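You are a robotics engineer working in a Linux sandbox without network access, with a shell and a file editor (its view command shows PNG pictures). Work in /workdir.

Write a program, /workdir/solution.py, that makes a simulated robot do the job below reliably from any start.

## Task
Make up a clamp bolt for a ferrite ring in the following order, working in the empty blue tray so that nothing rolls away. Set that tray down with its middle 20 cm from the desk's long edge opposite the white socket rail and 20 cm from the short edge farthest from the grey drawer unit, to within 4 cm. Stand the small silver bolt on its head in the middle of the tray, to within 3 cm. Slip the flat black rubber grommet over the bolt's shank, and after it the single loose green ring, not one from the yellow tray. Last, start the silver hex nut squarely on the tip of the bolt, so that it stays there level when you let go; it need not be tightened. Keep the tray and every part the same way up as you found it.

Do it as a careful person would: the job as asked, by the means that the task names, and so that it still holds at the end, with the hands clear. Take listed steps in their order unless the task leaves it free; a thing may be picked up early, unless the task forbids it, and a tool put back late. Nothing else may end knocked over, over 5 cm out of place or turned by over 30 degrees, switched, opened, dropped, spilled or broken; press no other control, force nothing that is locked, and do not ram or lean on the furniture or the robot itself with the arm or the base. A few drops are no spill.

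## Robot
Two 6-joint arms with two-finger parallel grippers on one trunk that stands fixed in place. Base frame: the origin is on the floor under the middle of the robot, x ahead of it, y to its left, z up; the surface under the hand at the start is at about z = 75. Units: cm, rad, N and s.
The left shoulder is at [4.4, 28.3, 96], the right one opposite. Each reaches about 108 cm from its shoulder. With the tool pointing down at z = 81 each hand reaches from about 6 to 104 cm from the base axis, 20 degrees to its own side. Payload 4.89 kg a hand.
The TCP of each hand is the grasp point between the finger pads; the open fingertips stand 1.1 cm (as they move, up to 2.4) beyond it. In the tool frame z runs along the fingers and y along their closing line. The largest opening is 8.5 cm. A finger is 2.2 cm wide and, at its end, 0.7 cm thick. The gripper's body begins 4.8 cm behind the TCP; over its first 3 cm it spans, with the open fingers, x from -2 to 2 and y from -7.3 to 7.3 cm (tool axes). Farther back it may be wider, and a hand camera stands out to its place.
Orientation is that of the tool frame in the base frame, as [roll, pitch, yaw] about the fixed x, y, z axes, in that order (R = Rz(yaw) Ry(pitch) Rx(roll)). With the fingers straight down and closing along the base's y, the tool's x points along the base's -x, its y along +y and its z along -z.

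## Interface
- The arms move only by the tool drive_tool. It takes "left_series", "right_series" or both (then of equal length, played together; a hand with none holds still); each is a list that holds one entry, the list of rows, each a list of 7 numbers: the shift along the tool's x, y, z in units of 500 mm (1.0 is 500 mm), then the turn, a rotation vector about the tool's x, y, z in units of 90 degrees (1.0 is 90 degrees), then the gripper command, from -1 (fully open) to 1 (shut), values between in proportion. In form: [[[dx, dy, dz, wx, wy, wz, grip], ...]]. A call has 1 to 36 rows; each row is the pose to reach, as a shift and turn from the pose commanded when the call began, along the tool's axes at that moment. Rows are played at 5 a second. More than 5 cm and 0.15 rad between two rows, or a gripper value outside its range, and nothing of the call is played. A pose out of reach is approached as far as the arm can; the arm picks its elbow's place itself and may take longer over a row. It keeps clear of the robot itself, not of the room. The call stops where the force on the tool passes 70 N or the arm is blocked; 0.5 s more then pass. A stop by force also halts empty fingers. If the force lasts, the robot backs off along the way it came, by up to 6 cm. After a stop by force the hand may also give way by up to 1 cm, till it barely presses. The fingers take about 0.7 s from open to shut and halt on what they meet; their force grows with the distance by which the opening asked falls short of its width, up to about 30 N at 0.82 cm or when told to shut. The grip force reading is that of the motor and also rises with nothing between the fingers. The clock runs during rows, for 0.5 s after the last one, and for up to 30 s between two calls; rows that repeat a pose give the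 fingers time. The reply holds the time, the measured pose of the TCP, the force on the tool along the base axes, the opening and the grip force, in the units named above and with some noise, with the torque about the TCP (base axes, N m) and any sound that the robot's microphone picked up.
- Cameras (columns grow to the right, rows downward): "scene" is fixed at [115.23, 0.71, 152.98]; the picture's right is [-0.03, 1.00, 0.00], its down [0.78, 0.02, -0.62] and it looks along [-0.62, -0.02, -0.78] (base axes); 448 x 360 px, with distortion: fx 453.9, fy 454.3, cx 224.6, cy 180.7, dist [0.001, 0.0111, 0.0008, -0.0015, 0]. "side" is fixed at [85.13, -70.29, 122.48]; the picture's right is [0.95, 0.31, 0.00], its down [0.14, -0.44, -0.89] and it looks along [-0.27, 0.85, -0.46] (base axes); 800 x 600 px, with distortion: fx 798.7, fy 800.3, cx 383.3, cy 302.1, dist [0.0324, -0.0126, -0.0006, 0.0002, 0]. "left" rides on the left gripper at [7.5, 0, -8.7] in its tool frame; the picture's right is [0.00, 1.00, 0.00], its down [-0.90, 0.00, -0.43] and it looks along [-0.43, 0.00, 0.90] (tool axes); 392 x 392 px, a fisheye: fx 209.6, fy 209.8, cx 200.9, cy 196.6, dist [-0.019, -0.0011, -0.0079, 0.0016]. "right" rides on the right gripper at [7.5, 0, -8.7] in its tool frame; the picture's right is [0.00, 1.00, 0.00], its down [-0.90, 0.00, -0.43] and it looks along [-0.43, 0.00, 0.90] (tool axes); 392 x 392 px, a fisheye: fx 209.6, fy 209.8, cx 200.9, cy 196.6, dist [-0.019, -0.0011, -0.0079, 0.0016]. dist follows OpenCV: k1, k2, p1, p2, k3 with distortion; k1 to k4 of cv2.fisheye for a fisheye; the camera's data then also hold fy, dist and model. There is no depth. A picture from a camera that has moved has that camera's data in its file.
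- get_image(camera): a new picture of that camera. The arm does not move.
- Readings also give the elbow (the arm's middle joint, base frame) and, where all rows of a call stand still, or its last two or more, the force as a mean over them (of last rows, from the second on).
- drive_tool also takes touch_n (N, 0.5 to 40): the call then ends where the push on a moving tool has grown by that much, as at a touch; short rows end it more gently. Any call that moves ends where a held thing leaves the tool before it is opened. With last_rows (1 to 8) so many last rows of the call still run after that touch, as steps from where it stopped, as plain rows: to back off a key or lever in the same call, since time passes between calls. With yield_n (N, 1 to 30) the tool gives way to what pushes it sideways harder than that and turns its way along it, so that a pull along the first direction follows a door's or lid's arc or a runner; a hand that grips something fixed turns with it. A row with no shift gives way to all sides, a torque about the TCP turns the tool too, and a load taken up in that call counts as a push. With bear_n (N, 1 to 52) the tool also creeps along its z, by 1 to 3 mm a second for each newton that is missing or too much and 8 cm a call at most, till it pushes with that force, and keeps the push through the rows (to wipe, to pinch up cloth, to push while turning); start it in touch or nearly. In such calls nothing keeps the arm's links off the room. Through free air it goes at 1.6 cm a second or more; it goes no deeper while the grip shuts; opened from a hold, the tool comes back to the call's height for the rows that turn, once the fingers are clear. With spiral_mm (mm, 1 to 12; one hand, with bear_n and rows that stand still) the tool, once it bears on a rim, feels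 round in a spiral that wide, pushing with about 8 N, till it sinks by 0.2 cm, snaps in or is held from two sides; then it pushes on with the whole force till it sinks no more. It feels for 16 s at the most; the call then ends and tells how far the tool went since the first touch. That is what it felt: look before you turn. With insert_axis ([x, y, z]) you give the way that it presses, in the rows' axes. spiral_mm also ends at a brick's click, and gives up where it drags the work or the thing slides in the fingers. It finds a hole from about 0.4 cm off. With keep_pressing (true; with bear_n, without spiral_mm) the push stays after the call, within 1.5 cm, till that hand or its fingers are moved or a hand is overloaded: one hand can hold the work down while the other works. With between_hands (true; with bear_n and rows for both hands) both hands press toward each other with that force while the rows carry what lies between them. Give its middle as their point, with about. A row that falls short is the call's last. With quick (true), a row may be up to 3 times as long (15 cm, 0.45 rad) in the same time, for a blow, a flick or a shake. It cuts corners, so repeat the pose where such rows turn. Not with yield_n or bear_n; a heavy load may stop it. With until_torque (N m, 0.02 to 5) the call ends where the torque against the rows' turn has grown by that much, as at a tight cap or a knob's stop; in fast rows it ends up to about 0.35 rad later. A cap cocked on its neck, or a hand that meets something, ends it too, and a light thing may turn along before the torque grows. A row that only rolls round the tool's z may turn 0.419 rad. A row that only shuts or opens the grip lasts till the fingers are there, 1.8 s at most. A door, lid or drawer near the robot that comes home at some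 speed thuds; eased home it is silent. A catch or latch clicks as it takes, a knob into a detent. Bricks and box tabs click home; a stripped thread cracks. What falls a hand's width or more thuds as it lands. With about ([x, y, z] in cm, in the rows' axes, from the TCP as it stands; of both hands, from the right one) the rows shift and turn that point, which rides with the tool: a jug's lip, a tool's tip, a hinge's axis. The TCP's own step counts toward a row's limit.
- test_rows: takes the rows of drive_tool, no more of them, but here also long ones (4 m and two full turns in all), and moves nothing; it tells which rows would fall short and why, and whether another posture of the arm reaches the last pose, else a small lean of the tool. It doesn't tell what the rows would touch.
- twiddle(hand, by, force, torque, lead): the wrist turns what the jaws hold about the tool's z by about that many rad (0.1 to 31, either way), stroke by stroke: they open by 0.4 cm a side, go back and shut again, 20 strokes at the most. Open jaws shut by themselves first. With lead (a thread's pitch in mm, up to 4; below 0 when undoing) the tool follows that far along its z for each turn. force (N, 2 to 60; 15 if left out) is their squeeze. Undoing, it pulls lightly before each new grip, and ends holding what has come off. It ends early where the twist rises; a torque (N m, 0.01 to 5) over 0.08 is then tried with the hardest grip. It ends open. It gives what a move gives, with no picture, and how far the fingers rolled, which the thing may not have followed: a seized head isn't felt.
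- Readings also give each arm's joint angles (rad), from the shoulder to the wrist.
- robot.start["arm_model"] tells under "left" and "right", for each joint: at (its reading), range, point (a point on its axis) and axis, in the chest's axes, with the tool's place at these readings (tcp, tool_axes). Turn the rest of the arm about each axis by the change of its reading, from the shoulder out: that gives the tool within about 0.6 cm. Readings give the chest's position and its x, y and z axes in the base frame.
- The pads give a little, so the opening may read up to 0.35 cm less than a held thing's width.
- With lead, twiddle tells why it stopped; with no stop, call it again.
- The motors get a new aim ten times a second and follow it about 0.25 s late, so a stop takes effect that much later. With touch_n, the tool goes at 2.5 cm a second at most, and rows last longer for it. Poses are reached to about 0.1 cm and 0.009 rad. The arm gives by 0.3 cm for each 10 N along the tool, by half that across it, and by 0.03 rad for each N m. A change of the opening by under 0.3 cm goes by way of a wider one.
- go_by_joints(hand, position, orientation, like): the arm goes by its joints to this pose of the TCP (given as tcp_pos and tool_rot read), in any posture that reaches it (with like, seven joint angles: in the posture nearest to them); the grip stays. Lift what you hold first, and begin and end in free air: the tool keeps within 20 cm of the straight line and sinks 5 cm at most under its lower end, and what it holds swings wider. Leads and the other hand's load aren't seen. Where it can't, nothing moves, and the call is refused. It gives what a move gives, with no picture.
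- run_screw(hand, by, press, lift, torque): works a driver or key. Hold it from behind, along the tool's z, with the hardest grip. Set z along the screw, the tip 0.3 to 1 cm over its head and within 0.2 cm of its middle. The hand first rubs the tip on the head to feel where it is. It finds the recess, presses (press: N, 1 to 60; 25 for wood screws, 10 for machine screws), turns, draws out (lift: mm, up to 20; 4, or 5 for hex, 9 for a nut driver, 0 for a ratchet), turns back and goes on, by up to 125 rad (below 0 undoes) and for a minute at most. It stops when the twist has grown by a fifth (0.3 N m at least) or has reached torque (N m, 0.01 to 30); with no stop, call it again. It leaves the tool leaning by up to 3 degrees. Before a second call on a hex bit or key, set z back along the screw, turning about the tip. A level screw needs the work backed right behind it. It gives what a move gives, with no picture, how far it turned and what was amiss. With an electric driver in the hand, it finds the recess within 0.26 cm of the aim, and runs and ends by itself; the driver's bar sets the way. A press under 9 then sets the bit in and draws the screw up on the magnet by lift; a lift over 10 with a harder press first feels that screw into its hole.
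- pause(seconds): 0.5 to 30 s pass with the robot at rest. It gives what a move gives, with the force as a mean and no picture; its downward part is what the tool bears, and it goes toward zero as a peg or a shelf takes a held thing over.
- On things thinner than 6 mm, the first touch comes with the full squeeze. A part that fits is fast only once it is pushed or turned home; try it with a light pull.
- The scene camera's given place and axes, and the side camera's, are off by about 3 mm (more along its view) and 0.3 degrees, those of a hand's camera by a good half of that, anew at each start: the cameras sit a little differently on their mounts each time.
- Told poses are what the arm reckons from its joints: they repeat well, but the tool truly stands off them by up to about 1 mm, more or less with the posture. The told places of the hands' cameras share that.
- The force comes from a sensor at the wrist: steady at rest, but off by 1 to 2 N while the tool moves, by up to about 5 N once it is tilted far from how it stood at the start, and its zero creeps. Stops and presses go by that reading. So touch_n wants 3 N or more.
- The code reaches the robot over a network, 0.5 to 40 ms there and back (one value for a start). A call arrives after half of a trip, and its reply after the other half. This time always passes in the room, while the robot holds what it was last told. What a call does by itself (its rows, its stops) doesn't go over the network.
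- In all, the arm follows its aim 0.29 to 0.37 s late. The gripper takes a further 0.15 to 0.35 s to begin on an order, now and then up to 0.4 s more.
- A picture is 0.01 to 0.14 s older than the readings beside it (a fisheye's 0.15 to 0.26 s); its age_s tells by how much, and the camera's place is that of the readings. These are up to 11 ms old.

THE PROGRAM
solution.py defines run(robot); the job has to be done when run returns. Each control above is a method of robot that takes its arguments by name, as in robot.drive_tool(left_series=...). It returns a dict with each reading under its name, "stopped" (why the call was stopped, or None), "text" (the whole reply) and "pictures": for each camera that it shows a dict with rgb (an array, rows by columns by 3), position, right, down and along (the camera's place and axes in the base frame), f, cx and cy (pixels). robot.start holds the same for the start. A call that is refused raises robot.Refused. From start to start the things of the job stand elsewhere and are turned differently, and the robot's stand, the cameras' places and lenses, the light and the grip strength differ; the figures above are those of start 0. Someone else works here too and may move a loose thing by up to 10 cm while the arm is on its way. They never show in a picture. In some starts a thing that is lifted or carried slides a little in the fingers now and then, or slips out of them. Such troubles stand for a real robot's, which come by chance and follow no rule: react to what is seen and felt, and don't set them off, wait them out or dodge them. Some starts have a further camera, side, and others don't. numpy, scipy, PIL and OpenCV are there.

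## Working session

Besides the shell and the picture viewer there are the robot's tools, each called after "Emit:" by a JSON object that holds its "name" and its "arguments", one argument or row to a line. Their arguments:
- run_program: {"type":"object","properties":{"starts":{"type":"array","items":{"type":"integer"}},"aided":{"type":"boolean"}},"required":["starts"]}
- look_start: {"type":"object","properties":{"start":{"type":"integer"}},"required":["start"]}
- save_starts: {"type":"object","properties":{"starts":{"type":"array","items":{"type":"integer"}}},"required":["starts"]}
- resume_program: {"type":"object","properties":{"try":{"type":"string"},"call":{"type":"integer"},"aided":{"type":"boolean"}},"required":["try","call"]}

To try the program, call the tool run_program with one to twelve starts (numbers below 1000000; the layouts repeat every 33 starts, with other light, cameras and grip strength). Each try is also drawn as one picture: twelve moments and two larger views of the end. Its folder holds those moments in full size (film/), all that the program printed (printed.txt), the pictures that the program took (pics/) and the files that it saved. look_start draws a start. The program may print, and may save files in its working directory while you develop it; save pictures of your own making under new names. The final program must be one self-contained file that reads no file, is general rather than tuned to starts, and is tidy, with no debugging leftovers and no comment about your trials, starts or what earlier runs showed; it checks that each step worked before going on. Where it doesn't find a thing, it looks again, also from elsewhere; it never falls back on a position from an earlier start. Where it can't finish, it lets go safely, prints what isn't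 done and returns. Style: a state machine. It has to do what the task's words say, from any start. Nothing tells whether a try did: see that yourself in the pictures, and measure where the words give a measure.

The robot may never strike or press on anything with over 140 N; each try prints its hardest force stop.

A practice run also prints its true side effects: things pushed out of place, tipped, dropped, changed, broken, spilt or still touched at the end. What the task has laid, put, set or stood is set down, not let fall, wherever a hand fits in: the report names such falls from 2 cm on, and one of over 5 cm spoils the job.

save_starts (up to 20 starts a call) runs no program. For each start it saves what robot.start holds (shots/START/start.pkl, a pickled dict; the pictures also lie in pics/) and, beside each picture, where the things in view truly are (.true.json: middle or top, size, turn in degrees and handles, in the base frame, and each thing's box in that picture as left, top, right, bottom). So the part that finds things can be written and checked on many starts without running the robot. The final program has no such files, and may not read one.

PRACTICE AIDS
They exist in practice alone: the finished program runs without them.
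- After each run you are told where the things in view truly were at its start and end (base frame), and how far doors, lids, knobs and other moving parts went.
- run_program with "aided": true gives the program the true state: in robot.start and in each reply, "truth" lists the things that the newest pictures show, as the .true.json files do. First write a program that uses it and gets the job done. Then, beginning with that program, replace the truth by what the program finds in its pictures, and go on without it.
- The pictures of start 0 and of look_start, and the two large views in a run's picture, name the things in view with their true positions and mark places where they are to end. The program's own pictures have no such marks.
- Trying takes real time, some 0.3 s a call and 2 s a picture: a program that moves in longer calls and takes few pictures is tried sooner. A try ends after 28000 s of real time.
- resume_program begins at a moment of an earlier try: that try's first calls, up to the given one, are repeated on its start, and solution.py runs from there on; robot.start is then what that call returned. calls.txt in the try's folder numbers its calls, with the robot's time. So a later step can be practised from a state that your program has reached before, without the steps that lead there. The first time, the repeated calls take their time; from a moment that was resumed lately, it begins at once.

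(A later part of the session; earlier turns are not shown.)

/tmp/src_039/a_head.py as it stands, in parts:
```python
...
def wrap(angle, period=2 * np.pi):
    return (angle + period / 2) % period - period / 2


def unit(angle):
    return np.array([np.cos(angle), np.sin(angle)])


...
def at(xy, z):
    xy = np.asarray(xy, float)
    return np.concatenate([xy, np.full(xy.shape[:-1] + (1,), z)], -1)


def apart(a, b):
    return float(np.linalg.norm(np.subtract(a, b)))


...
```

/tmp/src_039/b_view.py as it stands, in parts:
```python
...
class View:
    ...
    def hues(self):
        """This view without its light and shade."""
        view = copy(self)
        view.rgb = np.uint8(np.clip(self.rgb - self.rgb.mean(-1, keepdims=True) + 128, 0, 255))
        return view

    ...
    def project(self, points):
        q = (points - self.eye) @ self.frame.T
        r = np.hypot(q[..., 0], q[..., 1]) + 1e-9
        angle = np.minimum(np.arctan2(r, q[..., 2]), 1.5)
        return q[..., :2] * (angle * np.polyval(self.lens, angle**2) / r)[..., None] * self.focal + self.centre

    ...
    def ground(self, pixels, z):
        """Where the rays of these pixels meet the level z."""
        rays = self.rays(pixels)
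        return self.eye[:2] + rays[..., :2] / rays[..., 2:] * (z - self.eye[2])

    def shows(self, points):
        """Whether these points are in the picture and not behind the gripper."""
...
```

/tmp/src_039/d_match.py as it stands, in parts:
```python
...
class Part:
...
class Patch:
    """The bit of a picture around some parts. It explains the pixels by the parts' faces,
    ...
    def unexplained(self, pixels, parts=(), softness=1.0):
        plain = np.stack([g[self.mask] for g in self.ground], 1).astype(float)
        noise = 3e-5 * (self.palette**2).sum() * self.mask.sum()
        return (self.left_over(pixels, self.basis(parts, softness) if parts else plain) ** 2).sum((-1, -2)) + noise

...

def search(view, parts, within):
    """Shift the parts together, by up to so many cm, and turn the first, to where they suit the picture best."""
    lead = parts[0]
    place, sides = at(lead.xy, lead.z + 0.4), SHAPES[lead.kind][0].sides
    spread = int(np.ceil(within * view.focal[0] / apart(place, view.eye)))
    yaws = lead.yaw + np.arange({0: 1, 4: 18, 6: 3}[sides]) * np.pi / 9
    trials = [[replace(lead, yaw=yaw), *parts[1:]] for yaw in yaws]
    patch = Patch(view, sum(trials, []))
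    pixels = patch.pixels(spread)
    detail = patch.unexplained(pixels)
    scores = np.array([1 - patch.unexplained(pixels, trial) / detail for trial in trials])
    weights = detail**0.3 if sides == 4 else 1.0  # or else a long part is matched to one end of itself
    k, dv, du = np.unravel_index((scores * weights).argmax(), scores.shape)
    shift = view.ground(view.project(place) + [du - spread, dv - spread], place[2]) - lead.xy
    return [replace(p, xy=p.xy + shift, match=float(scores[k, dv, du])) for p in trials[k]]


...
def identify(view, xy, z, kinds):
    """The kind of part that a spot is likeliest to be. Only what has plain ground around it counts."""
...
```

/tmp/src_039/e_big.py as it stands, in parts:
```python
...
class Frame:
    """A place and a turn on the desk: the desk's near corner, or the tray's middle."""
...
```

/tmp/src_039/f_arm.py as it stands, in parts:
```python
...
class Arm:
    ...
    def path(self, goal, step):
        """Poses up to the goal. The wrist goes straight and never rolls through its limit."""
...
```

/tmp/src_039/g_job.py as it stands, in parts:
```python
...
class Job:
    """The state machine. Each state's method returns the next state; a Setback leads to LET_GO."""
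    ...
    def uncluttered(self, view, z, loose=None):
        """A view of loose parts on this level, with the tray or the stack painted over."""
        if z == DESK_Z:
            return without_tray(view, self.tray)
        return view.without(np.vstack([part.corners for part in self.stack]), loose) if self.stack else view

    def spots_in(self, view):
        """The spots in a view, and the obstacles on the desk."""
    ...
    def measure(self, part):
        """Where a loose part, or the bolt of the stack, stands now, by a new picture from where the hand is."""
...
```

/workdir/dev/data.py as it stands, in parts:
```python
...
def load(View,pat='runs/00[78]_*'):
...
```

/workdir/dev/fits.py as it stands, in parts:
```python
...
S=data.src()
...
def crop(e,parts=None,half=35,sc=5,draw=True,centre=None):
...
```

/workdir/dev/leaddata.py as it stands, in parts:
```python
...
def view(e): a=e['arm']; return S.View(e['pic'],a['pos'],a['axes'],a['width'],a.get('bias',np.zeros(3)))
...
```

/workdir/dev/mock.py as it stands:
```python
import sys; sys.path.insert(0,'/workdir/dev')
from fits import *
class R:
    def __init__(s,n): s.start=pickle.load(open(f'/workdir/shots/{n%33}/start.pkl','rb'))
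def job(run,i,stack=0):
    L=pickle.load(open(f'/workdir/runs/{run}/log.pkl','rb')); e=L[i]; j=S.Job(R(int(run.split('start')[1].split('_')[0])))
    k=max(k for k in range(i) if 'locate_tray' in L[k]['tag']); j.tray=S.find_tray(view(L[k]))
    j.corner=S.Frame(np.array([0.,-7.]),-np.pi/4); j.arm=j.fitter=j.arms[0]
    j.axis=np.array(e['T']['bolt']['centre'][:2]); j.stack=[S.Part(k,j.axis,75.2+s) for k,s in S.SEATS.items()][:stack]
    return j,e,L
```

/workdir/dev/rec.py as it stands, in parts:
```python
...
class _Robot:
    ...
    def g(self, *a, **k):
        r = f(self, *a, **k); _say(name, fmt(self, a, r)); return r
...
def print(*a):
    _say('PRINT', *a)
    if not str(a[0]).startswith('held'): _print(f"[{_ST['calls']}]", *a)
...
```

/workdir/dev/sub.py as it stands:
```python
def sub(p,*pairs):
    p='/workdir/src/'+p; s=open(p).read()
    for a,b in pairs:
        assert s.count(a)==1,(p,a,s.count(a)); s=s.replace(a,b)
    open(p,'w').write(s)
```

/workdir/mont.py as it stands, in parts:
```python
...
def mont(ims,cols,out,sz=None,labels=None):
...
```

Emit:
{"name": "run_program", "arguments": {
  "starts": [667,450,660,661,663,665,669,671],
  "aided": true
}}

```text
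start 667: the program ran to its end; ended at 460 s after 179 calls; force stops 0; side effects: bolt tipped; picture: runs/040_start667/film.png
truly, at the start (base frame, cm): blue board tray middle [70.5, 14.9, 76.1], turned -159.0 degrees; M6 bolt middle [94.7, 5.9, 76.0], turned 149.0 degrees; blue board tray top [70.5, 14.9, 75.2], turned -159.0 degrees; rubber grommet middle [97.0, -10.4, 75.2], turned 1.0 degrees; green ferrite ring middle [75.9, 1.1, 75.5], turned 23.0 degrees; M6 nut middle [71.0, -20.4, 75.2], turned 38.0 degrees; green plug middle [83.6, -35.4, 75.3], turned -98.0 degrees; gate transformer board middle [83.8, -44.4, 76.4], turned 40.0 degrees; transformer wire middle [85.6, -39.5, 75.3]; transformer wire middle [85.9, -39.4, 75.3]; blue plug middle [83.3, -48.8, 76.0], turned -131.0 degrees; driver dust cap middle [88.3, -37.3, 75.8], turned -43.0 degrees; brass spacer middle [82.1, -11.2, 75.5], turned -135.0 degrees; driver board middle [90.9, -35.0, 76.0], turned 47.0 degrees; pulse rate knob middle [86.5, -49.9, 76.2], turned to 0.0 degrees (shut 0.0, open 270.0); pulse width knob middle [87.6, -51.0, 76.2], turned to 0.0 degrees (shut 0.0, open 270.0)
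truly, at the end (base frame, cm): blue board tray middle [63.7, -7.2, 76.1], turned 141.0 degrees; desk top top [120.2, 21.2, 75.0], turned -135.0 degrees; M6 bolt middle [64.6, -8.2, 75.7], turned 5.0 degrees; blue board tray top [63.7, -7.2, 75.2], turned 141.0 degrees; rubber grommet middle [97.0, -10.4, 75.2], turned 1.0 degrees; green ferrite ring middle [75.9, 1.1, 75.5], turned 23.0 degrees; M6 nut middle [71.0, -20.4, 75.2], turned 38.0 degrees; brass spacer middle [82.1, -11.2, 75.5], turned -135.0 degrees; green plug middle [83.6, -35.4, 75.3], turned -98.0 degrees; supply lead plug middle [98.0, 3.2, 75.3], turned -135.0 degrees; driver board middle [90.9, -35.0, 76.0], turned 47.0 degrees; driver dust cap middle [88.3, -37.3, 75.8], turned -43.0 degrees; transformer wire middle [85.6, -39.5, 75.3]; transformer wire middle [85.9, -39.4, 75.3]; 4A gate lead plug middle [95.1, -31.7, 75.3], turned -155.0 degrees; driver power lead middle [100.0, -23.3, 75.2]
truly, parts that move: pulse rate knob turns from 0 (shut) to 270 (open) degrees: 0 at the start, 0 to 0 on the way, 0 at the end; pulse width knob turns from 0 (shut) to 270 (open) degrees: 0 at the start, 0 to 0 on the way, 0 at the end; bench supply voltage knob turns from 0 (shut) to 270 (open) degrees: 0 at the start, 0 to 0 on the way, 0 at the end; bench supply current limit knob turns from 0 (shut) to 270 (open) degrees: 135 at the start, 135 to 135 on the way, 135 at the end; bench supply power button slides from 0 (shut) to 2 (open) mm: -0 at the start, -0 to -0 on the way, -0 at the end
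SLIDE [36 123s] SLIDE bolt [-0.59  0.1   1.29] tilt 0 w 1.6
upright
SLIDE [51 169s] SLIDE bolt [-1.74 -0.01  0.33] tilt 97 w 1.6
1 75.2 [65.9, -8.0, 75.7] -30.0 46/0.91 44/0.80 44/0.89 43/0.91 46/0.92 52/0.90 50/0.93 55/0.93
2 75.2 [66.1, -4.9, 75.7] -8.0 76/0.91 66/0.92 72/0.95 72/0.95 62/0.94 69/0.93 69/0.94 62/0.93
3 75.0 [62.8, -22.4, 75.4] 61.0 -24/0.86 -16/0.86 -18/0.95 -19/0.89 -18/0.88 -18/0.85 -12/0.76 -23/0.89
4 75.2 [64.6, -8.2, 75.7] 5.0 113/0.90 106/0.72 107/0.95 108/0.65 115/0.84 107/0.84 106/0.93 100/0.90

start 450: the program ran to its end; ended at 457 s after 183 calls; force stops 0; side effects: bolt is still touched; picture: runs/040_start450/film.png
truly, at the start (base frame, cm): blue board tray middle [102.4, 32.5, 76.1], turned 8.0 degrees; desk top top [127.3, 21.2, 75.0], turned -135.0 degrees; M6 bolt middle [91.1, 21.8, 76.0], turned 119.0 degrees; blue board tray top [102.4, 32.5, 75.2], turned 8.0 degrees; rubber grommet middle [95.7, -4.2, 75.2], turned -172.0 degrees; green ferrite ring middle [88.2, -13.0, 75.5], turned 22.0 degrees; M6 nut middle [78.3, -28.8, 75.2], turned 145.0 degrees; green plug middle [90.6, -35.4, 75.3], turned -98.0 degrees
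truly, at the end (base frame, cm): blue board tray middle [70.8, -7.2, 76.1], turned -22.0 degrees; desk top top [127.3, 21.2, 75.0], turned -135.0 degrees; M6 bolt middle [66.2, -6.1, 76.3], turned -118.0 degrees; blue board tray top [70.8, -7.2, 75.2], turned -22.0 degrees; rubber grommet middle [95.7, -4.2, 75.2], turned -172.0 degrees; green ferrite ring middle [88.2, -13.0, 75.5], turned 22.0 degrees; M6 nut middle [78.3, -28.8, 75.2], turned 145.0 degrees; brass spacer middle [93.5, -6.9, 75.5], turned -135.0 degrees; green plug middle [90.6, -35.4, 75.3], turned -98.0 degrees; supply lead plug middle [105.0, 3.1, 75.3], turned -135.0 degrees; driver board middle [97.9, -35.0, 76.0], turned 47.0 degrees; transformer wire middle [92.7, -39.5, 75.3]; driver dust cap middle [95.3, -37.3, 75.8], turned -43.0 degrees; transformer wire middle [92.9, -39.5, 75.3]; 4A gate lead plug middle [102.2, -31.8, 75.3], turned -155.0 degrees; driver power lead middle [107.0, -23.3, 75.2]
truly, parts that move: bench supply current limit knob turns from 0 (shut) to 270 (open) degrees: 135 at the start, 135 to 135 on the way, 135 at the end; bench supply voltage knob turns from 0 (shut) to 270 (open) degrees: 0 at the start, 0 to 0 on the way, 0 at the end; bench supply power button slides from 0 (shut) to 2 (open) mm: -0 at the start, -0 to -0 on the way, -0 at the end
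SLIDE [36 115s] SLIDE bolt [-2.07  0.48  0.49] tilt 97 w 1.61
0 75.0 [71.3, -16.0, 75.4] -164.0 100/0.85 106/0.91 107/0.77 104/0.90 109/0.91 105/0.91 102/0.93 102/0.62
1 75.2 [68.6, -8.9, 75.7] -128.0 130/0.82 128/0.91 135/0.87 132/0.83 134/0.89 128/0.90 130/0.86 120/0.89
2 75.2 [73.4, -4.2, 75.7] 100.0 -2/0.81 0/0.93 -1/0.94 -0/0.90 -3/0.89 -2/0.89 -2/0.94 -1/0.87
3 75.0 [86.3, -4.0, 75.4] -165.0 -61/0.86 -60/0.91 -62/0.82 -65/0.87 -63/0.86 -69/0.81 -61/0.93 -63/0.88
upright

start 660: the program ran to its end; ended at 213 s after 77 calls; force stops 0; side effects: board tray is still touched; picture: runs/040_start660/film.png
truly, at the start (base frame, cm): blue board tray middle [76.2, 15.3, 76.1], turned -121.0 degrees; desk top top [120.2, 21.2, 75.0], turned -135.0 degrees; M6 bolt middle [85.6, 3.4, 76.0], turned 61.0 degrees; blue board tray top [76.2, 15.3, 75.2], turned -121.0 degrees; rubber grommet middle [68.4, 4.8, 75.2], turned -36.0 degrees; green ferrite ring middle [82.4, -0.3, 75.5], turned -39.0 degrees; M6 nut middle [84.6, -18.5, 75.2], turned 61.0 degrees; green plug middle [83.6, -35.4, 75.3], turned -98.0 degrees; brass spacer middle [84.8, -8.6, 75.5], turned -135.0 degrees; transformer wire middle [85.6, -39.5, 75.3]; transformer wire middle [85.9, -39.5, 75.3]; driver dust cap middle [88.3, -37.3, 75.8], turned -43.0 degrees; gate transformer board middle [83.8, -44.4, 76.4], turned 40.0 degrees; driver board middle [90.8, -35.0, 76.0], turned 47.0 degrees; blue plug middle [83.3, -48.8, 76.0], turned -131.0 degrees; 4A gate lead plug middle [95.1, -31.8, 75.3], turned -155.0 degrees
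truly, at the end (base frame, cm): blue board tray middle [60.5, -2.1, 76.1], turned 170.0 degrees; desk top top [120.2, 21.2, 75.0], turned -135.0 degrees; M6 bolt middle [60.4, -6.1, 76.2], turned -59.0 degrees; blue board tray top [60.5, -2.1, 75.2], turned 170.0 degrees; rubber grommet middle [68.4, 4.8, 75.2], turned -36.0 degrees; green ferrite ring middle [82.4, -0.3, 75.5], turned -39.0 degrees; M6 nut middle [84.6, -18.5, 75.2], turned 61.0 degrees; brass spacer middle [84.8, -8.6, 75.5], turned -135.0 degrees; green plug middle [83.6, -35.4, 75.3], turned -98.0 degrees; supply lead plug middle [98.0, 3.1, 75.3], turned -135.0 degrees; driver board middle [90.8, -35.0, 76.0], turned 47.0 degrees; driver dust cap middle [88.3, -37.3, 75.8], turned -43.0 degrees; transformer wire middle [85.6, -39.5, 75.3]; transformer wire middle [85.9, -39.5, 75.3]; driver power lead middle [99.9, -23.3, 75.2]; 4A gate lead plug middle [95.1, -31.8, 75.3], turned -155.0 degrees
truly, parts that move: bench supply voltage knob turns from 0 (shut) to 270 (open) degrees: 0 at the start, 0 to 0 on the way, 0 at the end; bench supply current limit knob turns from 0 (shut) to 270 (open) degrees: 135 at the start, 135 to 135 on the way, 135 at the end; bench supply power button slides from 0 (shut) to 2 (open) mm: -0 at the start, -0 to -0 on the way, -0 at the end
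SLIDE [36 119s] SLIDE bolt [-1.83  0.86  0.6 ] tilt 97 w 1.6
0 75.0 [62.8, 7.9, 75.4] 147.0 -120/0.93 -121/0.90 -119/0.90 -122/0.90 -121/0.91 -120/0.86 -122/0.89 -121/0.88
upright
end the fingers did not get down beside the bolt

start 661: the program ran to its end; ended at 492 s after 208 calls; force stops 0; side effects: bolt tipped; picture: runs/040_start661/film.png
truly, at the start (base frame, cm): blue board tray middle [64.5, 6.8, 76.1], turned -112.0 degrees; desk top top [120.2, 21.2, 75.0], turned -135.0 degrees; M6 bolt middle [75.9, -14.3, 76.0], turned -100.0 degrees; blue board tray top [64.5, 6.8, 75.2], turned -112.0 degrees; rubber grommet middle [82.6, 0.2, 75.2], turned -76.0 degrees; green ferrite ring middle [84.7, -12.6, 75.5], turned 86.0 degrees; M6 nut middle [52.2, -19.4, 75.2], turned 152.0 degrees; brass spacer middle [88.4, -4.9, 75.5], turned -135.0 degrees; supply lead plug middle [98.0, 3.2, 75.3], turned -135.0 degrees; green plug middle [83.6, -35.4, 75.3], turned -98.0 degrees; gate transformer board middle [83.8, -44.4, 76.4], turned 40.0 degrees; transformer wire middle [85.6, -39.5, 75.3]; transformer wire middle [85.9, -39.4, 75.3]; blue plug middle [83.3, -48.8, 76.0], turned -131.0 degrees; yellow plug middle [83.4, -48.9, 75.3], turned 48.0 degrees; driver dust cap middle [88.3, -37.3, 75.8], turned -43.0 degrees
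truly, at the end (base frame, cm): blue board tray middle [63.4, -7.0, 76.1], turned 28.0 degrees; desk top top [120.2, 21.2, 75.0], turned -135.0 degrees; M6 bolt middle [57.4, 5.3, 75.4], turned 122.0 degrees; blue board tray top [63.4, -7.0, 75.2], turned 28.0 degrees; rubber grommet middle [82.6, 0.2, 75.2], turned -76.0 degrees; green ferrite ring middle [84.7, -12.6, 75.5], turned 86.0 degrees; M6 nut middle [52.2, -19.4, 75.2], turned 152.0 degrees; brass spacer middle [88.4, -4.9, 75.5], turned -135.0 degrees; supply lead plug middle [98.0, 3.2, 75.3], turned -135.0 degrees
SLIDE [48 141s] SLIDE bolt [-1.89 -0.42  0.6 ] tilt 97 w 1.6
0 75.0 [74.5, -20.9, 75.4] 124.0 -139/0.91 -142/0.93 -144/0.88 -146/0.89 -146/0.83 -146/0.83 -145/0.86 -140/0.93
1 75.2 [64.5, -2.6, 75.7] 43.0 122/0.97 125/0.90 119/0.91 119/0.83 121/0.96 120/0.98 120/0.92 119/0.81
2 75.2 [58.1, -7.5, 75.7] 153.0 -102/0.75 -103/0.92 -99/0.71 -109/0.95 -117/0.88 -108/0.79 77/0.82 -106/0.89
3 75.0 [55.8, 3.6, 75.4] 142.0 62/0.93 62/0.81 63/0.75 62/0.93 61/0.75 64/0.89 60/0.93 56/0.88
the load slipped out of the fingers
4 75.0 [57.4, 5.3, 75.4] 122.0 37/0.93 35/0.95 33/0.93 36/0.86 33/0.91 41/0.89 34/0.94 34/0.81

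start 663: the program ran to its end; ended at 466 s after 208 calls; force stops 0; side effects: bolt tipped; picture: runs/040_start663/film.png
truly, at the start (base frame, cm): blue board tray middle [73.8, 25.6, 76.1], turned -147.0 degrees; desk top top [113.1, 21.2, 75.0], turned -135.0 degrees; M6 bolt middle [80.5, 17.7, 76.0], turned 76.0 degrees; blue board tray top [73.8, 25.6, 75.2], turned -147.0 degrees; rubber grommet middle [76.7, -6.4, 75.2], turned 35.0 degrees; green ferrite ring middle [83.0, -26.7, 75.5], turned 134.0 degrees; M6 nut middle [72.4, -5.7, 75.2], turned 28.0 degrees; green plug middle [76.5, -35.4, 75.3], turned -98.0 degrees; transformer wire middle [78.5, -39.5, 75.3]; transformer wire middle [78.8, -39.5, 75.3]; driver dust cap middle [81.2, -37.3, 75.8], turned -43.0 degrees; driver board middle [83.8, -35.0, 76.0], turned 47.0 degrees; supply lead plug middle [90.9, 3.1, 75.3], turned -135.0 degrees; brass spacer middle [87.2, 0.9, 75.5], turned -135.0 degrees; gate transformer board middle [76.8, -44.4, 76.4], turned 40.0 degrees
truly, at the end (base frame, cm): blue board tray middle [56.8, -7.0, 76.1], turned -158.0 degrees; desk top top [113.1, 21.2, 75.0], turned -135.0 degrees; M6 bolt middle [56.7, -6.1, 75.7], turned -52.0 degrees; blue board tray top [56.8, -7.0, 75.2], turned -158.0 degrees; rubber grommet middle [76.7, -6.4, 75.2], turned 35.0 degrees; green ferrite ring middle [83.0, -26.7, 75.5], turned 134.0 degrees; M6 nut middle [72.4, -5.7, 75.2], turned 28.0 degrees; brass spacer middle [87.2, 0.9, 75.5], turned -135.0 degrees; green plug middle [76.5, -35.4, 75.3], turned -98.0 degrees; supply lead plug middle [90.9, 3.1, 75.3], turned -135.0 degrees; driver board middle [83.8, -35.0, 76.0], turned 47.0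 degrees; driver dust cap middle [81.2, -37.3, 75.8], turned -43.0 degrees; driver power lead middle [92.9, -23.3, 75.2]; number 4 gate lead middle [92.8, -23.5, 75.2]; transformer wire middle [78.5, -39.5, 75.3]; transformer wire middle [78.8, -39.5, 75.3]
truly, parts that move: pulse rate knob turns from 0 (shut) to 270 (open) degrees: 0 at the start, 0 to 0 on the way, 0 at the end; bench supply current limit knob turns from 0 (shut) to 270 (open) degrees: 135 at the start, 135 to 135 on the way, 135 at the end; bench supply voltage knob turns from 0 (shut) to 270 (open) degrees: 0 at the start, 0 to 0 on the way, 0 at the end
SLIDE [47 129s] SLIDE bolt [-2.   -0.24  0.36] tilt 97 w 1.61
0 75.0 [51.3, -21.5, 75.4] -34.0 -123/0.93 -121/0.95 -122/0.96 -124/0.93 -120/0.90 -116/0.91 -124/0.92 -121/0.90
1 75.2 [55.3, -7.1, 75.7] 93.0 -159/0.92 -165/0.94 -157/0.92 -162/0.95 -157/0.93 -156/0.93 -164/0.89 -164/0.96
2 75.2 [60.5, -5.3, 75.7] -48.0 23/0.91 33/0.95 31/0.92 24/0.93 32/0.95 29/0.95 29/0.93 37/0.93
3 75.0 [57.6, -21.4, 75.4] 99.0 -2/0.87 -3/0.85 -4/0.89 -6/0.81 -1/0.92 -3/0.85 -3/0.84 -2/0.82
4 75.2 [56.7, -6.1, 75.7] -52.0 39/0.94 41/0.92 38/0.93 39/0.95 40/0.96 40/0.95 38/0.95 38/0.92

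start 665: the program ran to its end; ended at 445 s after 185 calls; force stops 0; side effects: bolt is still touched; picture: runs/040_start665/film.png
truly, at the start (base frame, cm): blue board tray middle [60.2, 8.6, 76.1], turned 125.0 degrees; desk top top [120.2, 21.2, 75.0], turned -135.0 degrees; M6 bolt middle [76.6, -20.9, 76.0], turned -93.0 degrees; blue board tray top [60.2, 8.6, 75.2], turned 125.0 degrees; rubber grommet middle [92.8, 24.9, 75.2], turned 77.0 degrees; green ferrite ring middle [89.0, -0.9, 75.5], turned 124.0 degrees; M6 nut middle [69.7, -33.4, 75.2], turned -73.0 degrees; green plug middle [83.6, -35.4, 75.3], turned -98.0 degrees; transformer wire middle [85.6, -39.5, 75.3]; transformer wire middle [85.9, -39.5, 75.3]; gate transformer board middle [83.8, -44.4, 76.4], turned 40.0 degrees; brass spacer middle [87.0, -6.3, 75.5], turned -135.0 degrees; driver board middle [90.8, -35.0, 76.0], turned 47.0 degrees; blue plug middle [83.3, -48.8, 76.0], turned -131.0 degrees; supply lead plug middle [98.0, 3.1, 75.3], turned -135.0 degrees
truly, at the end (base frame, cm): blue board tray middle [63.8, -7.1, 76.1], turned 175.0 degrees; desk top top [120.2, 21.2, 75.0], turned -135.0 degrees; M6 bolt middle [65.7, -10.7, 76.3], turned 119.0 degrees; blue board tray top [63.8, -7.1, 75.2], turned 175.0 degrees; rubber grommet middle [92.8, 24.9, 75.2], turned 77.0 degrees; green ferrite ring middle [89.0, -0.9, 75.5], turned 124.0 degrees; M6 nut middle [69.7, -33.4, 75.2], turned -73.0 degrees; brass spacer middle [87.0, -6.3, 75.5], turned -135.0 degrees; green plug middle [83.6, -35.4, 75.3], turned -98.0 degrees; driver board middle [90.8, -35.0, 76.0], turned 47.0 degrees; supply lead plug middle [98.0, 3.1, 75.3], turned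 -135.0 degrees; transformer wire middle [85.6, -39.5, 75.3]; transformer wire middle [85.9, -39.5, 75.3]; 4A gate lead plug middle [95.1, -31.8, 75.3], turned -155.0 degrees; driver power lead middle [99.9, -23.3, 75.2]; number 4 gate lead middle [99.9, -23.5, 75.2]
SLIDE [36 102s] SLIDE bolt [-1.95 -0.53  0.66] tilt 97 w 1.6
0 75.0 [77.7, -6.9, 75.4] 150.0 -120/0.84 -120/0.91 -118/0.88 -124/0.90 -119/0.92 -115/0.89 -120/0.82 -116/0.90
1 75.2 [60.6, -8.0, 75.7] -36.0 43/0.95 41/0.92 41/0.96 42/0.97 42/0.94 39/0.89 38/0.88 42/0.93
2 75.2 [64.9, -3.7, 75.7] 93.0 21/0.96 19/0.91 19/0.95 12/0.89 20/0.91 18/0.86 19/0.90 15/0.85
3 75.0 [82.2, -7.5, 75.4] -160.0 -64/0.85 -57/0.86 -58/0.96 -60/0.88 -60/0.87 -61/0.83 -58/0.94 -56/0.89
upright

start 669: the program ran to its end; ended at 194 s after 89 calls; force stops 0; side effects: bolt tipped; picture: runs/040_start669/film.png
truly, at the start (base frame, cm): blue board tray middle [65.1, 2.9, 76.1], turned -176.0 degrees; M6 bolt middle [72.9, -17.2, 76.0], turned -139.0 degrees; blue board tray top [65.1, 2.9, 75.2], turned -176.0 degrees; rubber grommet middle [92.8, -12.1, 75.2], turned -36.0 degrees; green ferrite ring middle [92.2, -18.1, 75.5], turned -119.0 degrees; M6 nut middle [61.5, -24.0, 75.2], turned 86.0 degrees; green plug middle [76.5, -35.4, 75.3], turned -98.0 degrees; transformer wire middle [78.5, -39.5, 75.3]; gate transformer board middle [76.8, -44.4, 76.4], turned 40.0 degrees; transformer wire middle [78.8, -39.4, 75.3]; blue plug middle [76.2, -48.8, 76.0], turned -131.0 degrees; driver board middle [83.8, -35.0, 76.0], turned 47.0 degrees; yellow plug middle [76.3, -48.9, 75.3], turned 48.0 degrees; power bridge board middle [88.3, -40.5, 77.8], turned 45.0 degrees; pulse width knob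 middle [80.5, -51.0, 76.2], turned to 0.0 degrees (shut 0.0, open 270.0); red pulse box middle [82.5, -49.2, 76.1], turned 45.0 degrees
truly, at the end (base frame, cm): blue board tray middle [63.7, -7.1, 76.1], turned -176.0 degrees; desk top top [113.1, 21.2, 75.0], turned -135.0 degrees; M6 bolt middle [59.4, -11.1, 75.7], turned 119.0 degrees; blue board tray top [63.7, -7.1, 75.2], turned -176.0 degrees; rubber grommet middle [92.8, -12.1, 75.2], turned -36.0 degrees; green ferrite ring middle [92.2, -18.1, 75.5], turned -119.0 degrees; M6 nut middle [61.5, -24.0, 75.2], turned 86.0 degrees; brass spacer middle [78.3, -8.0, 75.5], turned -135.0 degrees; green plug middle [76.5, -35.4, 75.3], turned -98.0 degrees; driver board middle [83.8, -35.0, 76.0], turned 47.0 degrees; transformer wire middle [78.5, -39.5, 75.3]; transformer wire middle [78.8, -39.4, 75.3]; 4A gate lead plug middle [88.0, -31.7, 75.3], turned -155.0 degrees; driver power lead middle [92.9, -23.3, 75.2]; number 4 gate lead middle [92.8, -23.5, 75.2]; supply lead plug middle [90.9, 3.2, 75.3], turned -135.0 degrees
truly, parts that move: pulse width knob turns from 0 (shut) to 270 (open) degrees: 0 at the start, 0 to 0 on the way, 0 at the end; bench supply voltage knob turns from 0 (shut) to 270 (open) degrees: 0 at the start, 0 to 0 on the way, 0 at the end; pulse rate knob turns from 0 (shut) to 270 (open) degrees: 0 at the start, 0 to 0 on the way, 0 at the end
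SLIDE [31 85s] SLIDE bolt [-3.38 -0.42  1.65] tilt 97 w 0.0
the load slipped out of the fingers
0 75.0 [64.5, -30.1, 75.4] -151.0 -74/0.87 -74/0.92 -75/0.91 -76/0.83 -75/0.79 -74/0.81 -77/0.79 -73/0.86
1 75.2 [59.4, -11.1, 75.7] 119.0 -147/0.93 -155/0.91 -146/0.86 -140/0.88 -142/0.88 -157/0.86 -140/0.84 -152/0.84
end no hand can get at it

start 671: the program ran to its end; ended at 441 s after 179 calls; force stops 0; side effects: bolt tipped; picture: runs/040_start671/film.png
truly, at the start (base frame, cm): blue board tray middle [79.8, 15.8, 76.1], turned -156.0 degrees; desk top top [120.2, 21.2, 75.0], turned -135.0 degrees; M6 bolt middle [89.8, 2.8, 76.0], turned -89.0 degrees; blue board tray top [79.8, 15.8, 75.2], turned -156.0 degrees; rubber grommet middle [87.8, -8.6, 75.2], turned -108.0 degrees; green ferrite ring middle [72.9, 3.9, 75.5], turned -148.0 degrees; M6 nut middle [77.8, -1.7, 75.2], turned -63.0 degrees; green plug middle [83.6, -35.4, 75.3], turned -98.0 degrees; transformer wire middle [85.6, -39.5, 75.3]; transformer wire middle [85.9, -39.5, 75.3]; driver dust cap middle [88.3, -37.3, 75.8], turned -43.0 degrees; gate transformer board middle [83.8, -44.4, 76.4], turned 40.0 degrees; driver board middle [90.8, -35.0, 76.0], turned 47.0 degrees; blue plug middle [83.3, -48.8, 76.0], turned -131.0 degrees; 4A gate lead plug middle [95.1, -31.8, 75.3], turned -155.0 degrees; pulse rate knob middle [86.5, -49.9, 76.2], turned to 0.0 degrees (shut 0.0, open 270.0)
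truly, at the end (base frame, cm): blue board tray middle [63.8, -7.1, 76.1], turned 175.0 degrees; desk top top [120.2, 21.2, 75.0], turned -135.0 degrees; M6 bolt middle [63.2, -8.7, 75.7], turned 69.0 degrees; blue board tray top [63.8, -7.1, 75.2], turned 175.0 degrees; rubber grommet middle [87.8, -8.6, 75.2], turned -108.0 degrees; green ferrite ring middle [72.9, 3.9, 75.5], turned -148.0 degrees; M6 nut middle [77.8, -1.7, 75.2], turned -63.0 degrees; brass spacer middle [88.2, -0.6, 75.5], turned -135.0 degrees; green plug middle [83.6, -35.4, 75.3], turned -98.0 degrees; supply lead plug middle [98.0, 3.1, 75.3], turned -135.0 degrees; driver board middle [90.8, -35.0, 76.0], turned 47.0 degrees; driver dust cap middle [88.3, -37.3, 75.8], turned -43.0 degrees; transformer wire middle [85.6, -39.5, 75.3]; transformer wire middle [85.9, -39.5, 75.3]; 4A gate lead plug middle [95.1, -31.8, 75.3], turned -155.0 degrees; driver power lead middle [99.9, -23.3, 75.2]
truly, parts that move: pulse rate knob turns from 0 (shut) to 270 (open) degrees: 0 at the start, 0 to 0 on the way, 0 at the end; bench supply voltage knob turns from 0 (shut) to 270 (open) degrees: 0 at the start, 0 to 0 on the way, 0 at the end; bench supply current limit knob turns from 0 (shut) to 270 (open) degrees: 135 at the start, 135 to 135 on the way, 135 at the end; bench supply power button slides from 0 (shut) to 2 (open) mm: -0 at the start, -0 to -0 on the way, -0 at the end
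SLIDE [36 116s] SLIDE bolt [-0.47  0.08  1.21] tilt 0 w 1.6
upright
SLIDE [52 168s] SLIDE bolt [-1.73  0.04  0.51] tilt 97 w 1.6
1 75.2 [61.6, -6.6, 75.7] -26.0 -127/0.97 -123/0.81 -128/0.93 -117/0.86 -127/0.84 -136/0.87 -126/0.81 -122/0.84
2 75.2 [69.6, -9.3, 75.7] 157.0 -98/0.89 -102/0.88 -100/0.90 -100/0.87 -99/0.84 -99/0.90 -98/0.91 -100/0.83
3 75.0 [51.1, -7.4, 75.4] -13.0 -118/0.93 -122/0.91 -113/0.88 -121/0.92 -115/0.84 -117/0.83 -119/0.81 -117/0.90
4 75.2 [63.2, -8.7, 75.7] 69.0 -34/0.91 -20/0.87 -35/0.98 -37/0.82 -37/0.96 -39/0.93 -40/0.97 -34/0.87
```

```bash
cd /workdir && cat > dev/fallen3.py <<'EOF'
import sys,glob,time; sys.path.insert(0,'/workdir/dev')
from mock import *
def cases():
    for f in sorted(glob.glob('/workdir/runs/040*/fallen.pkl')):
        D=pickle.load(open(f,'rb')); n=int(f.split('start')[1].split('/')[0]); j=S.Job(R(n)); j.corner=S.Frame(np.array([-50.,-7.]),-np.pi/4); j.on_desk=lambda xy:np.ones(xy.shape[:-1],bool)
        for e in D:
            fs=[S.Part(**d['fit']) for d in D if d['n']==e['n']]
            y=max(fs,key=lambda f:sum(g.match*(abs(S.wrap(f.yaw-g.yaw))<.3) for g in fs)).yaw; y+=np.median([S.wrap(g.yaw-y) for g in fs])
            j.tray=S.Frame(*e['tray']); yield n,e,j,view(e),np.array(e['T']['bolt']['centre'][:2]),y,e['z']
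if __name__=='__main__':
    rng=np.random.default_rng(0); bad=[]; errs=[]; t=time.time()
    for m,(n,e,j,v,c,y,z) in enumerate(cases()):
        noise=rng.normal(size=2); dy=rng.normal()*.15
        if m%2!=int(sys.argv[1]): continue
        if e['k']<5:
            xy=c+.6*noise; spots,_=j.spots_in(v)
            seed=min((s.xy for s in spots if S.apart(s.xy,xy)<2.0),key=lambda p:S.apart(p,xy),default=xy)
            p=S.identify(j.uncluttered(v,z,S.Part('bolt',seed,z)),seed,z,{'bolt','fallen bolt'}|({'spacer',*S.SEATS} if z==75 else set()))
        else:
            seed=c+.25*noise
            class A: look=staticmethod(lambda:v)
            j.arm=A
            try: p=j.measure(S.Part('fallen bolt',seed,z,y+dy))
            except S.Setback: p=None
        ok=p and p.kind=='fallen bolt' and S.apart(p.xy,c)<.5 and abs(S.wrap(p.yaw-y))<.3
        if ok: errs.append((e['k']<5,z,S.apart(p.xy,c),abs(S.wrap(p.yaw-y)),p.match))
        else: print(n,e['n'],e['k'],z,'seed',round(S.apart(seed,c),2),p and (p.kind,round(S.apart(p.xy,c),2),round(float(S.wrap(p.yaw-y)),2),round(p.match,2)))
    E=np.array(errs)
    for k in (1,0):
        for z in (75,75.2):
            q=E[(E[:,0]==k)&(E[:,1]==z)]; print('close' if k else 'hover',z,len(q),np.percentile(q[:,2:],[5,50,95],axis=0).T.round(2).tolist())
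    print(time.time()-t)
EOF
(python dev/fallen3.py 0 > /tmp/a0 & python dev/fallen3.py 1 > /tmp/a1; wait); cat /tmp/a0 /tmp/a1
```

```text
450 0 2 75.0 seed 0.27 ('fallen bolt', 0.59, 0.03, 0.71)
661 2 2 75.2 seed 0.55 None
661 3 2 75.0 seed 0.29 None
665 1 2 75.2 seed 0.62 ('fallen bolt', 1.52, 3.12, 0.96)
665 2 0 75.2 seed 0.67 ('fallen bolt', 1.46, -3.02, 0.97)
669 1 2 75.2 seed 0.5 ('fallen bolt', 1.43, -3.05, 0.93)
669 1 4 75.2 seed 0.68 ('fallen bolt', 1.61, -3.03, 0.9)
close 75 37 [[0.05, 0.25, 0.43], [0.0, 0.02, 0.1], [0.76, 0.87, 0.94]]
close 75.2 43 [[0.05, 0.23, 0.38], [0.0, 0.02, 0.17], [0.83, 0.92, 0.96]]
hover 75 13 [[0.07, 0.3, 0.48], [0.0, 0.02, 0.08], [0.79, 0.9, 0.94]]
hover 75.2 16 [[0.07, 0.23, 0.4], [0.0, 0.02, 0.11], [0.79, 0.91, 0.96]]
257.05151987075806
663 1 5 75.2 seed 0.37 ('fallen bolt', 1.2, 2.88, 0.97)
671 1 1 75.2 seed 0.61 ('fallen bolt', 1.46, 2.94, 0.84)
671 1 3 75.2 seed 0.71 ('fallen bolt', 1.59, 3.08, 0.91)
671 2 1 75.2 seed 0.24 None
671 2 3 75.2 seed 0.21 None
671 3 1 75.0 seed 0.43 ('fallen bolt', 1.48, 3.03, 0.91)
close 75 25 [[0.08, 0.26, 0.4], [0.01, 0.03, 0.06], [0.76, 0.87, 0.92]]
close 75.2 28 [[0.07, 0.22, 0.35], [0.01, 0.03, 0.14], [0.78, 0.92, 0.95]]
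hover 75 26 [[0.05, 0.27, 0.37], [0.0, 0.04, 0.13], [0.77, 0.88, 0.91]]
hover 75.2 31 [[0.05, 0.18, 0.34], [0.0, 0.05, 0.17], [0.81, 0.89, 0.96]]
246.75068283081055
```

```bash
cd /workdir && cat > dev/fallen4.py <<'EOF'
import sys; sys.path.insert(0,'/workdir/dev')
from fallen3 import *
from dataclasses import replace
def search(view, parts, within, power, margin):
    lead = parts[0]
    place = S.at(lead.xy, lead.z + 0.4)
    spread = int(np.ceil(within * view.focal[0] / S.apart(place, view.eye)))
    yaws = lead.yaw + np.arange(18) * np.pi / 9
    trials = [[replace(lead, yaw=yaw), *parts[1:]] for yaw in yaws]
    patch = S.Patch(view, sum(trials, []), margin)
    pixels = patch.pixels(spread)
    detail = patch.unexplained(pixels)
    scores = np.array([1 - patch.unexplained(pixels, trial) / detail for trial in trials])
    out=[]
    for pw in power:
        k, dv, du = np.unravel_index((scores * detail**pw).argmax(), scores.shape)
        shift = view.ground(view.project(place) + [du - spread, dv - spread], place[2]) - lead.xy
        out.append(replace(trials[k][0], xy=lead.xy + shift, match=float(scores[k, dv, du])))
    return out
def chroma(v):
    u=S.copy(v); f=np.float32(v.rgb)+12; u.rgb=np.uint8(np.clip(128*f/f.mean(-1,keepdims=True),0,255)); return u
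from collections import Counter
bad=Counter(); N=Counter(); rng=np.random.default_rng(0); P=(.3,.6,1.)
for m,(n,e,j,v,c,y,z) in enumerate(cases()):
    seed=c-.7*S.unit(y)+.2*rng.normal(size=2); y0=rng.uniform(0,6)
    if m%4!=int(sys.argv[1]): continue
    u=j.uncluttered(v,z,S.Part('bolt',seed,z)); N[z]+=1
    for name,w in (('rgb',u),('hues',u.hues()),('chroma',chroma(u))):
        for pw,p in zip(P,search(w,[S.Part('fallen bolt',seed,z,y0)],1.0,P,3)):
            bad[name,pw,z]+=not(S.apart(p.xy,c)<.55 and abs(S.wrap(p.yaw-y))<.4)
print(dict(N)); print({k:v for k,v in bad.items()})
EOF
export OMP_NUM_THREADS=1 OPENBLAS_NUM_THREADS=1; time (python dev/fallen4.py 0 > /tmp/a0 & python dev/fallen4.py 1 > /tmp/a1; wait); cat /tmp/a0 /tmp/a1
```

```text
{75.0: 26, 75.2: 32}
{('rgb', 0.3, 75.0): 1, ('rgb', 0.6, 75.0): 0, ('rgb', 1.0, 75.0): 0, ('hues', 0.3, 75.0): 0, ('hues', 0.6, 75.0): 0, ('hues', 1.0, 75.0): 1, ('chroma', 0.3, 75.0): 2, ('chroma', 0.6, 75.0): 2, ('chroma', 1.0, 75.0): 2, ('rgb', 0.3, 75.2): 2, ('rgb', 0.6, 75.2): 0, ('rgb', 1.0, 75.2): 1, ('hues', 0.3, 75.2): 3, ('hues', 0.6, 75.2): 2, ('hues', 1.0, 75.2): 2, ('chroma', 0.3, 75.2): 1, ('chroma', 0.6, 75.2): 1, ('chroma', 1.0, 75.2): 3}
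{75.0: 26, 75.2: 32}
{('rgb', 0.3, 75.0): 1, ('rgb', 0.6, 75.0): 0, ('rgb', 1.0, 75.0): 0, ('hues', 0.3, 75.0): 2, ('hues', 0.6, 75.0): 6, ('hues', 1.0, 75.0): 8, ('chroma', 0.3, 75.0): 3, ('chroma', 0.6, 75.0): 3, ('chroma', 1.0, 75.0): 4, ('rgb', 0.3, 75.2): 6, ('rgb', 0.6, 75.2): 5, ('rgb', 1.0, 75.2): 4, ('hues', 0.3, 75.2): 2, ('hues', 0.6, 75.2): 3, ('hues', 1.0, 75.2): 5, ('chroma', 0.3, 75.2): 1, ('chroma', 0.6, 75.2): 1, ('chroma', 1.0, 75.2): 2}
real	1m17.694s
user	2m23.229s
sys	0m2.651s
```

```bash
cd /workdir && cat > dev/fallen5.py <<'EOF'
import sys; sys.path.insert(0,'/workdir/dev')
from fallen3 import *
from dataclasses import replace
def search(view, lead, within, power, arm=0., pivot=None):
    place = S.at(lead.xy, lead.z + 0.4)
    spread = int(np.ceil(within * view.focal[0] / S.apart(place, view.eye)))
    yaws = lead.yaw + np.arange(18) * np.pi / 9
    pivot=lead.xy if pivot is None else pivot
    trials = [[replace(lead, yaw=yaw,xy=pivot+arm*S.unit(yaw))] for yaw in yaws]
    patch = S.Patch(view, sum(trials, []), 3)
    pixels = patch.pixels(spread)
    detail = patch.unexplained(pixels)
    scores = np.array([1 - patch.unexplained(pixels, trial) / detail for trial in trials])
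    k, dv, du = np.unravel_index((scores * detail**power).argmax(), scores.shape)
    shift = view.ground(view.project(place) + [du - spread, dv - spread], place[2]) - lead.xy
    return replace(trials[k][0], xy=trials[k][0].xy + shift, match=float(scores[k, dv, du]))
from collections import Counter
bad=Counter(); N=Counter(); rng=np.random.default_rng(0); T=Counter()
for m,(n,e,j,v,c,y,z) in enumerate(cases()):
    seed=c-.7*S.unit(y)*(m%8<6)+.2*rng.normal(size=2); y0=rng.uniform(0,6)
    if m%2!=int(sys.argv[1]): continue
    u=j.uncluttered(v,z,S.Part('bolt',seed,z)); N[z]+=1; lead=S.Part('fallen bolt',seed,z,y0)
    def rec(name,p):
        b=not(S.apart(p.xy,c)<.55 and abs(S.wrap(p.yaw-y))<.4); bad[name,z]+=b
        if b and name=='two.6': print(n,e['n'],e['k'],round(S.apart(p.xy,c),2),round(S.wrap(p.yaw-y),2))
    a=search(u,lead,1.,.6); rec('one.6',a)
    rec('two.6',search(u,a,.4,.6,.8,a.xy-.8*S.unit(a.yaw)))
    rec('two0',search(u,a,.4,0,.8,a.xy-.8*S.unit(a.yaw)))
print(dict(N)); print({k:v for k,v in bad.items()})
EOF
export OMP_NUM_THREADS=1 OPENBLAS_NUM_THREADS=1; time (python dev/fallen5.py 0 > /tmp/a0 & python dev/fallen5.py 1 > /tmp/a1; wait); cat /tmp/a0 /tmp/a1
```

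```text
{75.0: 52, 75.2: 64}
{('one.6', 75.0): 0, ('two.6', 75.0): 0, ('two0', 75.0): 0, ('one.6', 75.2): 1, ('two.6', 75.2): 0, ('two0', 75.2): 0}
671 2 1 1.92 -2.8
671 2 7 1.94 -3.1
{75.0: 52, 75.2: 64}
{('one.6', 75.0): 0, ('two.6', 75.0): 0, ('two0', 75.0): 0, ('one.6', 75.2): 8, ('two.6', 75.2): 2, ('two0', 75.2): 2}
real	1m37.617s
user	3m9.440s
sys	0m1.623s
```

```bash
cd /workdir && python - <<'EOF'
import sys; sys.path.insert(0,'dev')
from sub import sub
sub('d_match.py',("def search(view, parts, within):","def search(view, parts, within, swing=0.0):"),
('''and turn the first, to where they suit the picture best."""''','''and turn the first, to where they suit the picture best.
    It turns about the point that lies swing behind its middle."""'''),
("""    trials = [[replace(lead, yaw=yaw), *parts[1:]] for yaw in yaws]
""","""    trials = [[replace(lead, xy=lead.xy + swing * (unit(yaw) - unit(lead.yaw)), yaw=yaw), *parts[1:]] for yaw in yaws]
"""),
("detail**0.3 if","detail**0.6 if"),
("""    return [replace(p, xy=p.xy + shift, match=float(scores[k, dv, du])) for p in trials[k]]
""","""    found = [replace(p, xy=p.xy + shift, match=float(scores[k, dv, du])) for p in trials[k]]
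    if sides == 4 and not swing:  # a glaring head suits any yaw, so the shank is sought all around it
        return search(view, found, 0.4, 0.8)
    return found
"""))
EOF
grep -B3 -A3 "PRINT.*slipped" runs/034_start383/trace.txt | cut -c1-260; grep -A3 -B3 "ADD_GROMMET.*slipped" runs/032_start222/trace.txt | cut -c1-260
python - <<'EOF'
import sys; sys.path.insert(0,'/workdir/dev')
from mock import *
ims=[];lab=[]
for run,k in (('034_start383','nut'),('032_start222','grommet')):
    L=pickle.load(open(f'/workdir/runs/{run}/log.pkl','rb')); n=0
    for i,e in enumerate(L):
        if k in e['T'] and (e['T'][k].get('tilt') or 0)>60:
            v=view(e); c=np.array(e['T'][k]['centre'])
            if v.shows(c[None])[0] and S.apart(c,v.eye)<22 and n<4:
                n+=1; ims.append(crop(e,[],50,3,centre=v.project(c).astype(int))); lab.append(f'{run} {i}'); print(e['T'][k],e['T']['tray'])
mont(ims,4,'/tmp/v.png',labels=lab)
EOF
```

```text
[212 585s] pick nut right h4.85 t0.00 al0.0 turns1 -> [ 88.81 -29.89] b(63.4,-6.6,76.2) g(63.3,-6.6,75.9) n(88.8,-29.9,75.3,T1) r(63.4,-6.6,76.6) t(63.2,-6.5,76.1)
[214 595s] SLIDE nut [ 2.68 -4.26  2.42] tilt 90 w 0.33
[214 595s] STOP stopped in row 35 (right hand): the held thing left the tool; the commanded pose is now the measured one lbow: [27.82, -32.59, 131.29] right joints allow a turn about the tool's z of: [2.967, -2.967] chest position: [-0.0, -0.01, 96.01] chest a
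[214 595s] PRINT START_NUT: the load slipped out of the fingers
[216 600s] let_go () -> INSPECT b(63.4,-6.6,76.2) g(63.3,-6.6,75.9) n(57.9,-11.4,75.7,T90) r(63.4,-6.6,76.6) t(63.2,-6.5,76.1)
[223 615s]   nut gain -0.36 [-0.66 -1.04]
[223 615s]   nut gain -0.34 [-0.39 -1.19]
[104 271s] pick grommet left h0.00 t0.00 al0.0 turns1 -> [86.59 17.93] b(67.2,-3.3,76.2) g(86.6,17.9,75.3,T2) n(78.2,-13.3,75.2) r(69.8,20.0,75.5) t(66.9,-3.1,76.1)
[106 279s] SLIDE grommet [-3.96  3.02  1.82] tilt 90 w 1.0
[106 279s] STOP stopped in row 25 (left hand): the held thing left the tool; the commanded pose is now the measured one w: [0.12, -37.07, 137.79] left joints allow a turn about the tool's z of: [3.491, -2.443] chest position: [-0.01, 0.01, 96.0] chest axes: [[
[106 279s] PRINT ADD_GROMMET: the load slipped out of the fingers
[108 283s] let_go () -> INSPECT b(67.2,-3.3,76.2) g(70.9,2.2,76.1,T90) n(78.2,-13.3,75.2) r(69.8,20.0,75.5) t(66.9,-3.1,76.1)
[116 304s]   #29 inspect/find_stack/opposite_views bolt(67.08,-3.31) m0.84
[116 304s]   #29 inspect/find_stack/opposite_views bolt(67.10,-3.35) grommet(66.99,-3.32) m0.85
{'name': 'M6 nut', 'centre': [57.9, -11.4, 75.7], 'size': [1.1, 1.0, 0.5], 'yaw': -130.0, 'tilt': 90, 'foot_top_z': [75.0, 76.5]} {'name': 'blue board tray', 'centre': [63.2, -6.5, 76.1], 'size': [15.0, 11.0, 2.2], 'yaw': 3.0, 'tilt': 0, 'foot_top_z': [75.0, 77.2]}
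{'name': 'M6 nut', 'centre': [57.9, -11.4, 75.7], 'size': [1.1, 1.0, 0.5], 'yaw': -130.0, 'tilt': 90, 'foot_top_z': [75.0, 76.5]} {'name': 'blue board tray', 'centre': [63.2, -6.5, 76.1], 'size': [15.0, 11.0, 2.2], 'yaw': 3.0, 'tilt': 0, 'foot_top_z': [75.0, 77.2]}
{'name': 'M6 nut', 'centre': [57.9, -11.4, 75.7], 'size': [1.1, 1.0, 0.5], 'yaw': -130.0, 'tilt': 90, 'foot_top_z': [75.0, 76.5]} {'name': 'blue board tray', 'centre': [63.2, -6.5, 76.1], 'size': [15.0, 11.0, 2.2], 'yaw': 3.0, 'tilt': 0, 'foot_top_z': [75.0, 77.2]}
{'name': 'M6 nut', 'centre': [57.9, -11.4, 75.7], 'size': [1.1, 1.0, 0.5], 'yaw': -130.0, 'tilt': 90, 'foot_top_z': [75.0, 76.5]} {'name': 'blue board tray', 'centre': [63.2, -6.5, 76.1], 'size': [15.0, 11.0, 2.2], 'yaw': 3.0, 'tilt': 0, 'foot_top_z': [75.0, 77.2]}
{'name': 'rubber grommet', 'centre': [70.9, 2.2, 76.1], 'size': [1.6, 1.6, 0.5], 'yaw': -61.0, 'tilt': 90, 'foot_top_z': [75.1, 77.0]} {'name': 'blue board tray', 'centre': [66.9, -3.1, 76.1], 'size': [15.0, 11.0, 2.2], 'yaw': -146.0, 'tilt': 0, 'foot_top_z': [75.0, 77.2]}
{'name': 'rubber grommet', 'centre': [70.9, 2.2, 76.1], 'size': [1.6, 1.6, 0.5], 'yaw': -61.0, 'tilt': 90, 'foot_top_z': [75.1, 77.0]} {'name': 'blue board tray', 'centre': [66.9, -3.1, 76.1], 'size': [15.0, 11.0, 2.2], 'yaw': -146.0, 'tilt': 0, 'foot_top_z': [75.0, 77.2]}
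{'name': 'rubber grommet', 'centre': [70.9, 2.2, 76.1], 'size': [1.6, 1.6, 0.5], 'yaw': -61.0, 'tilt': 90, 'foot_top_z': [75.1, 77.0]} {'name': 'blue board tray', 'centre': [66.9, -3.1, 76.1], 'size': [15.0, 11.0, 2.2], 'yaw': -146.0, 'tilt': 0, 'foot_top_z': [75.0, 77.2]}
{'name': 'rubber grommet', 'centre': [70.9, 2.2, 76.1], 'size': [1.6, 1.6, 0.5], 'yaw': -61.0, 'tilt': 90, 'foot_top_z': [75.1, 77.0]} {'name': 'blue board tray', 'centre': [66.9, -3.1, 76.1], 'size': [15.0, 11.0, 2.2], 'yaw': -146.0, 'tilt': 0, 'foot_top_z': [75.0, 77.2]}
```

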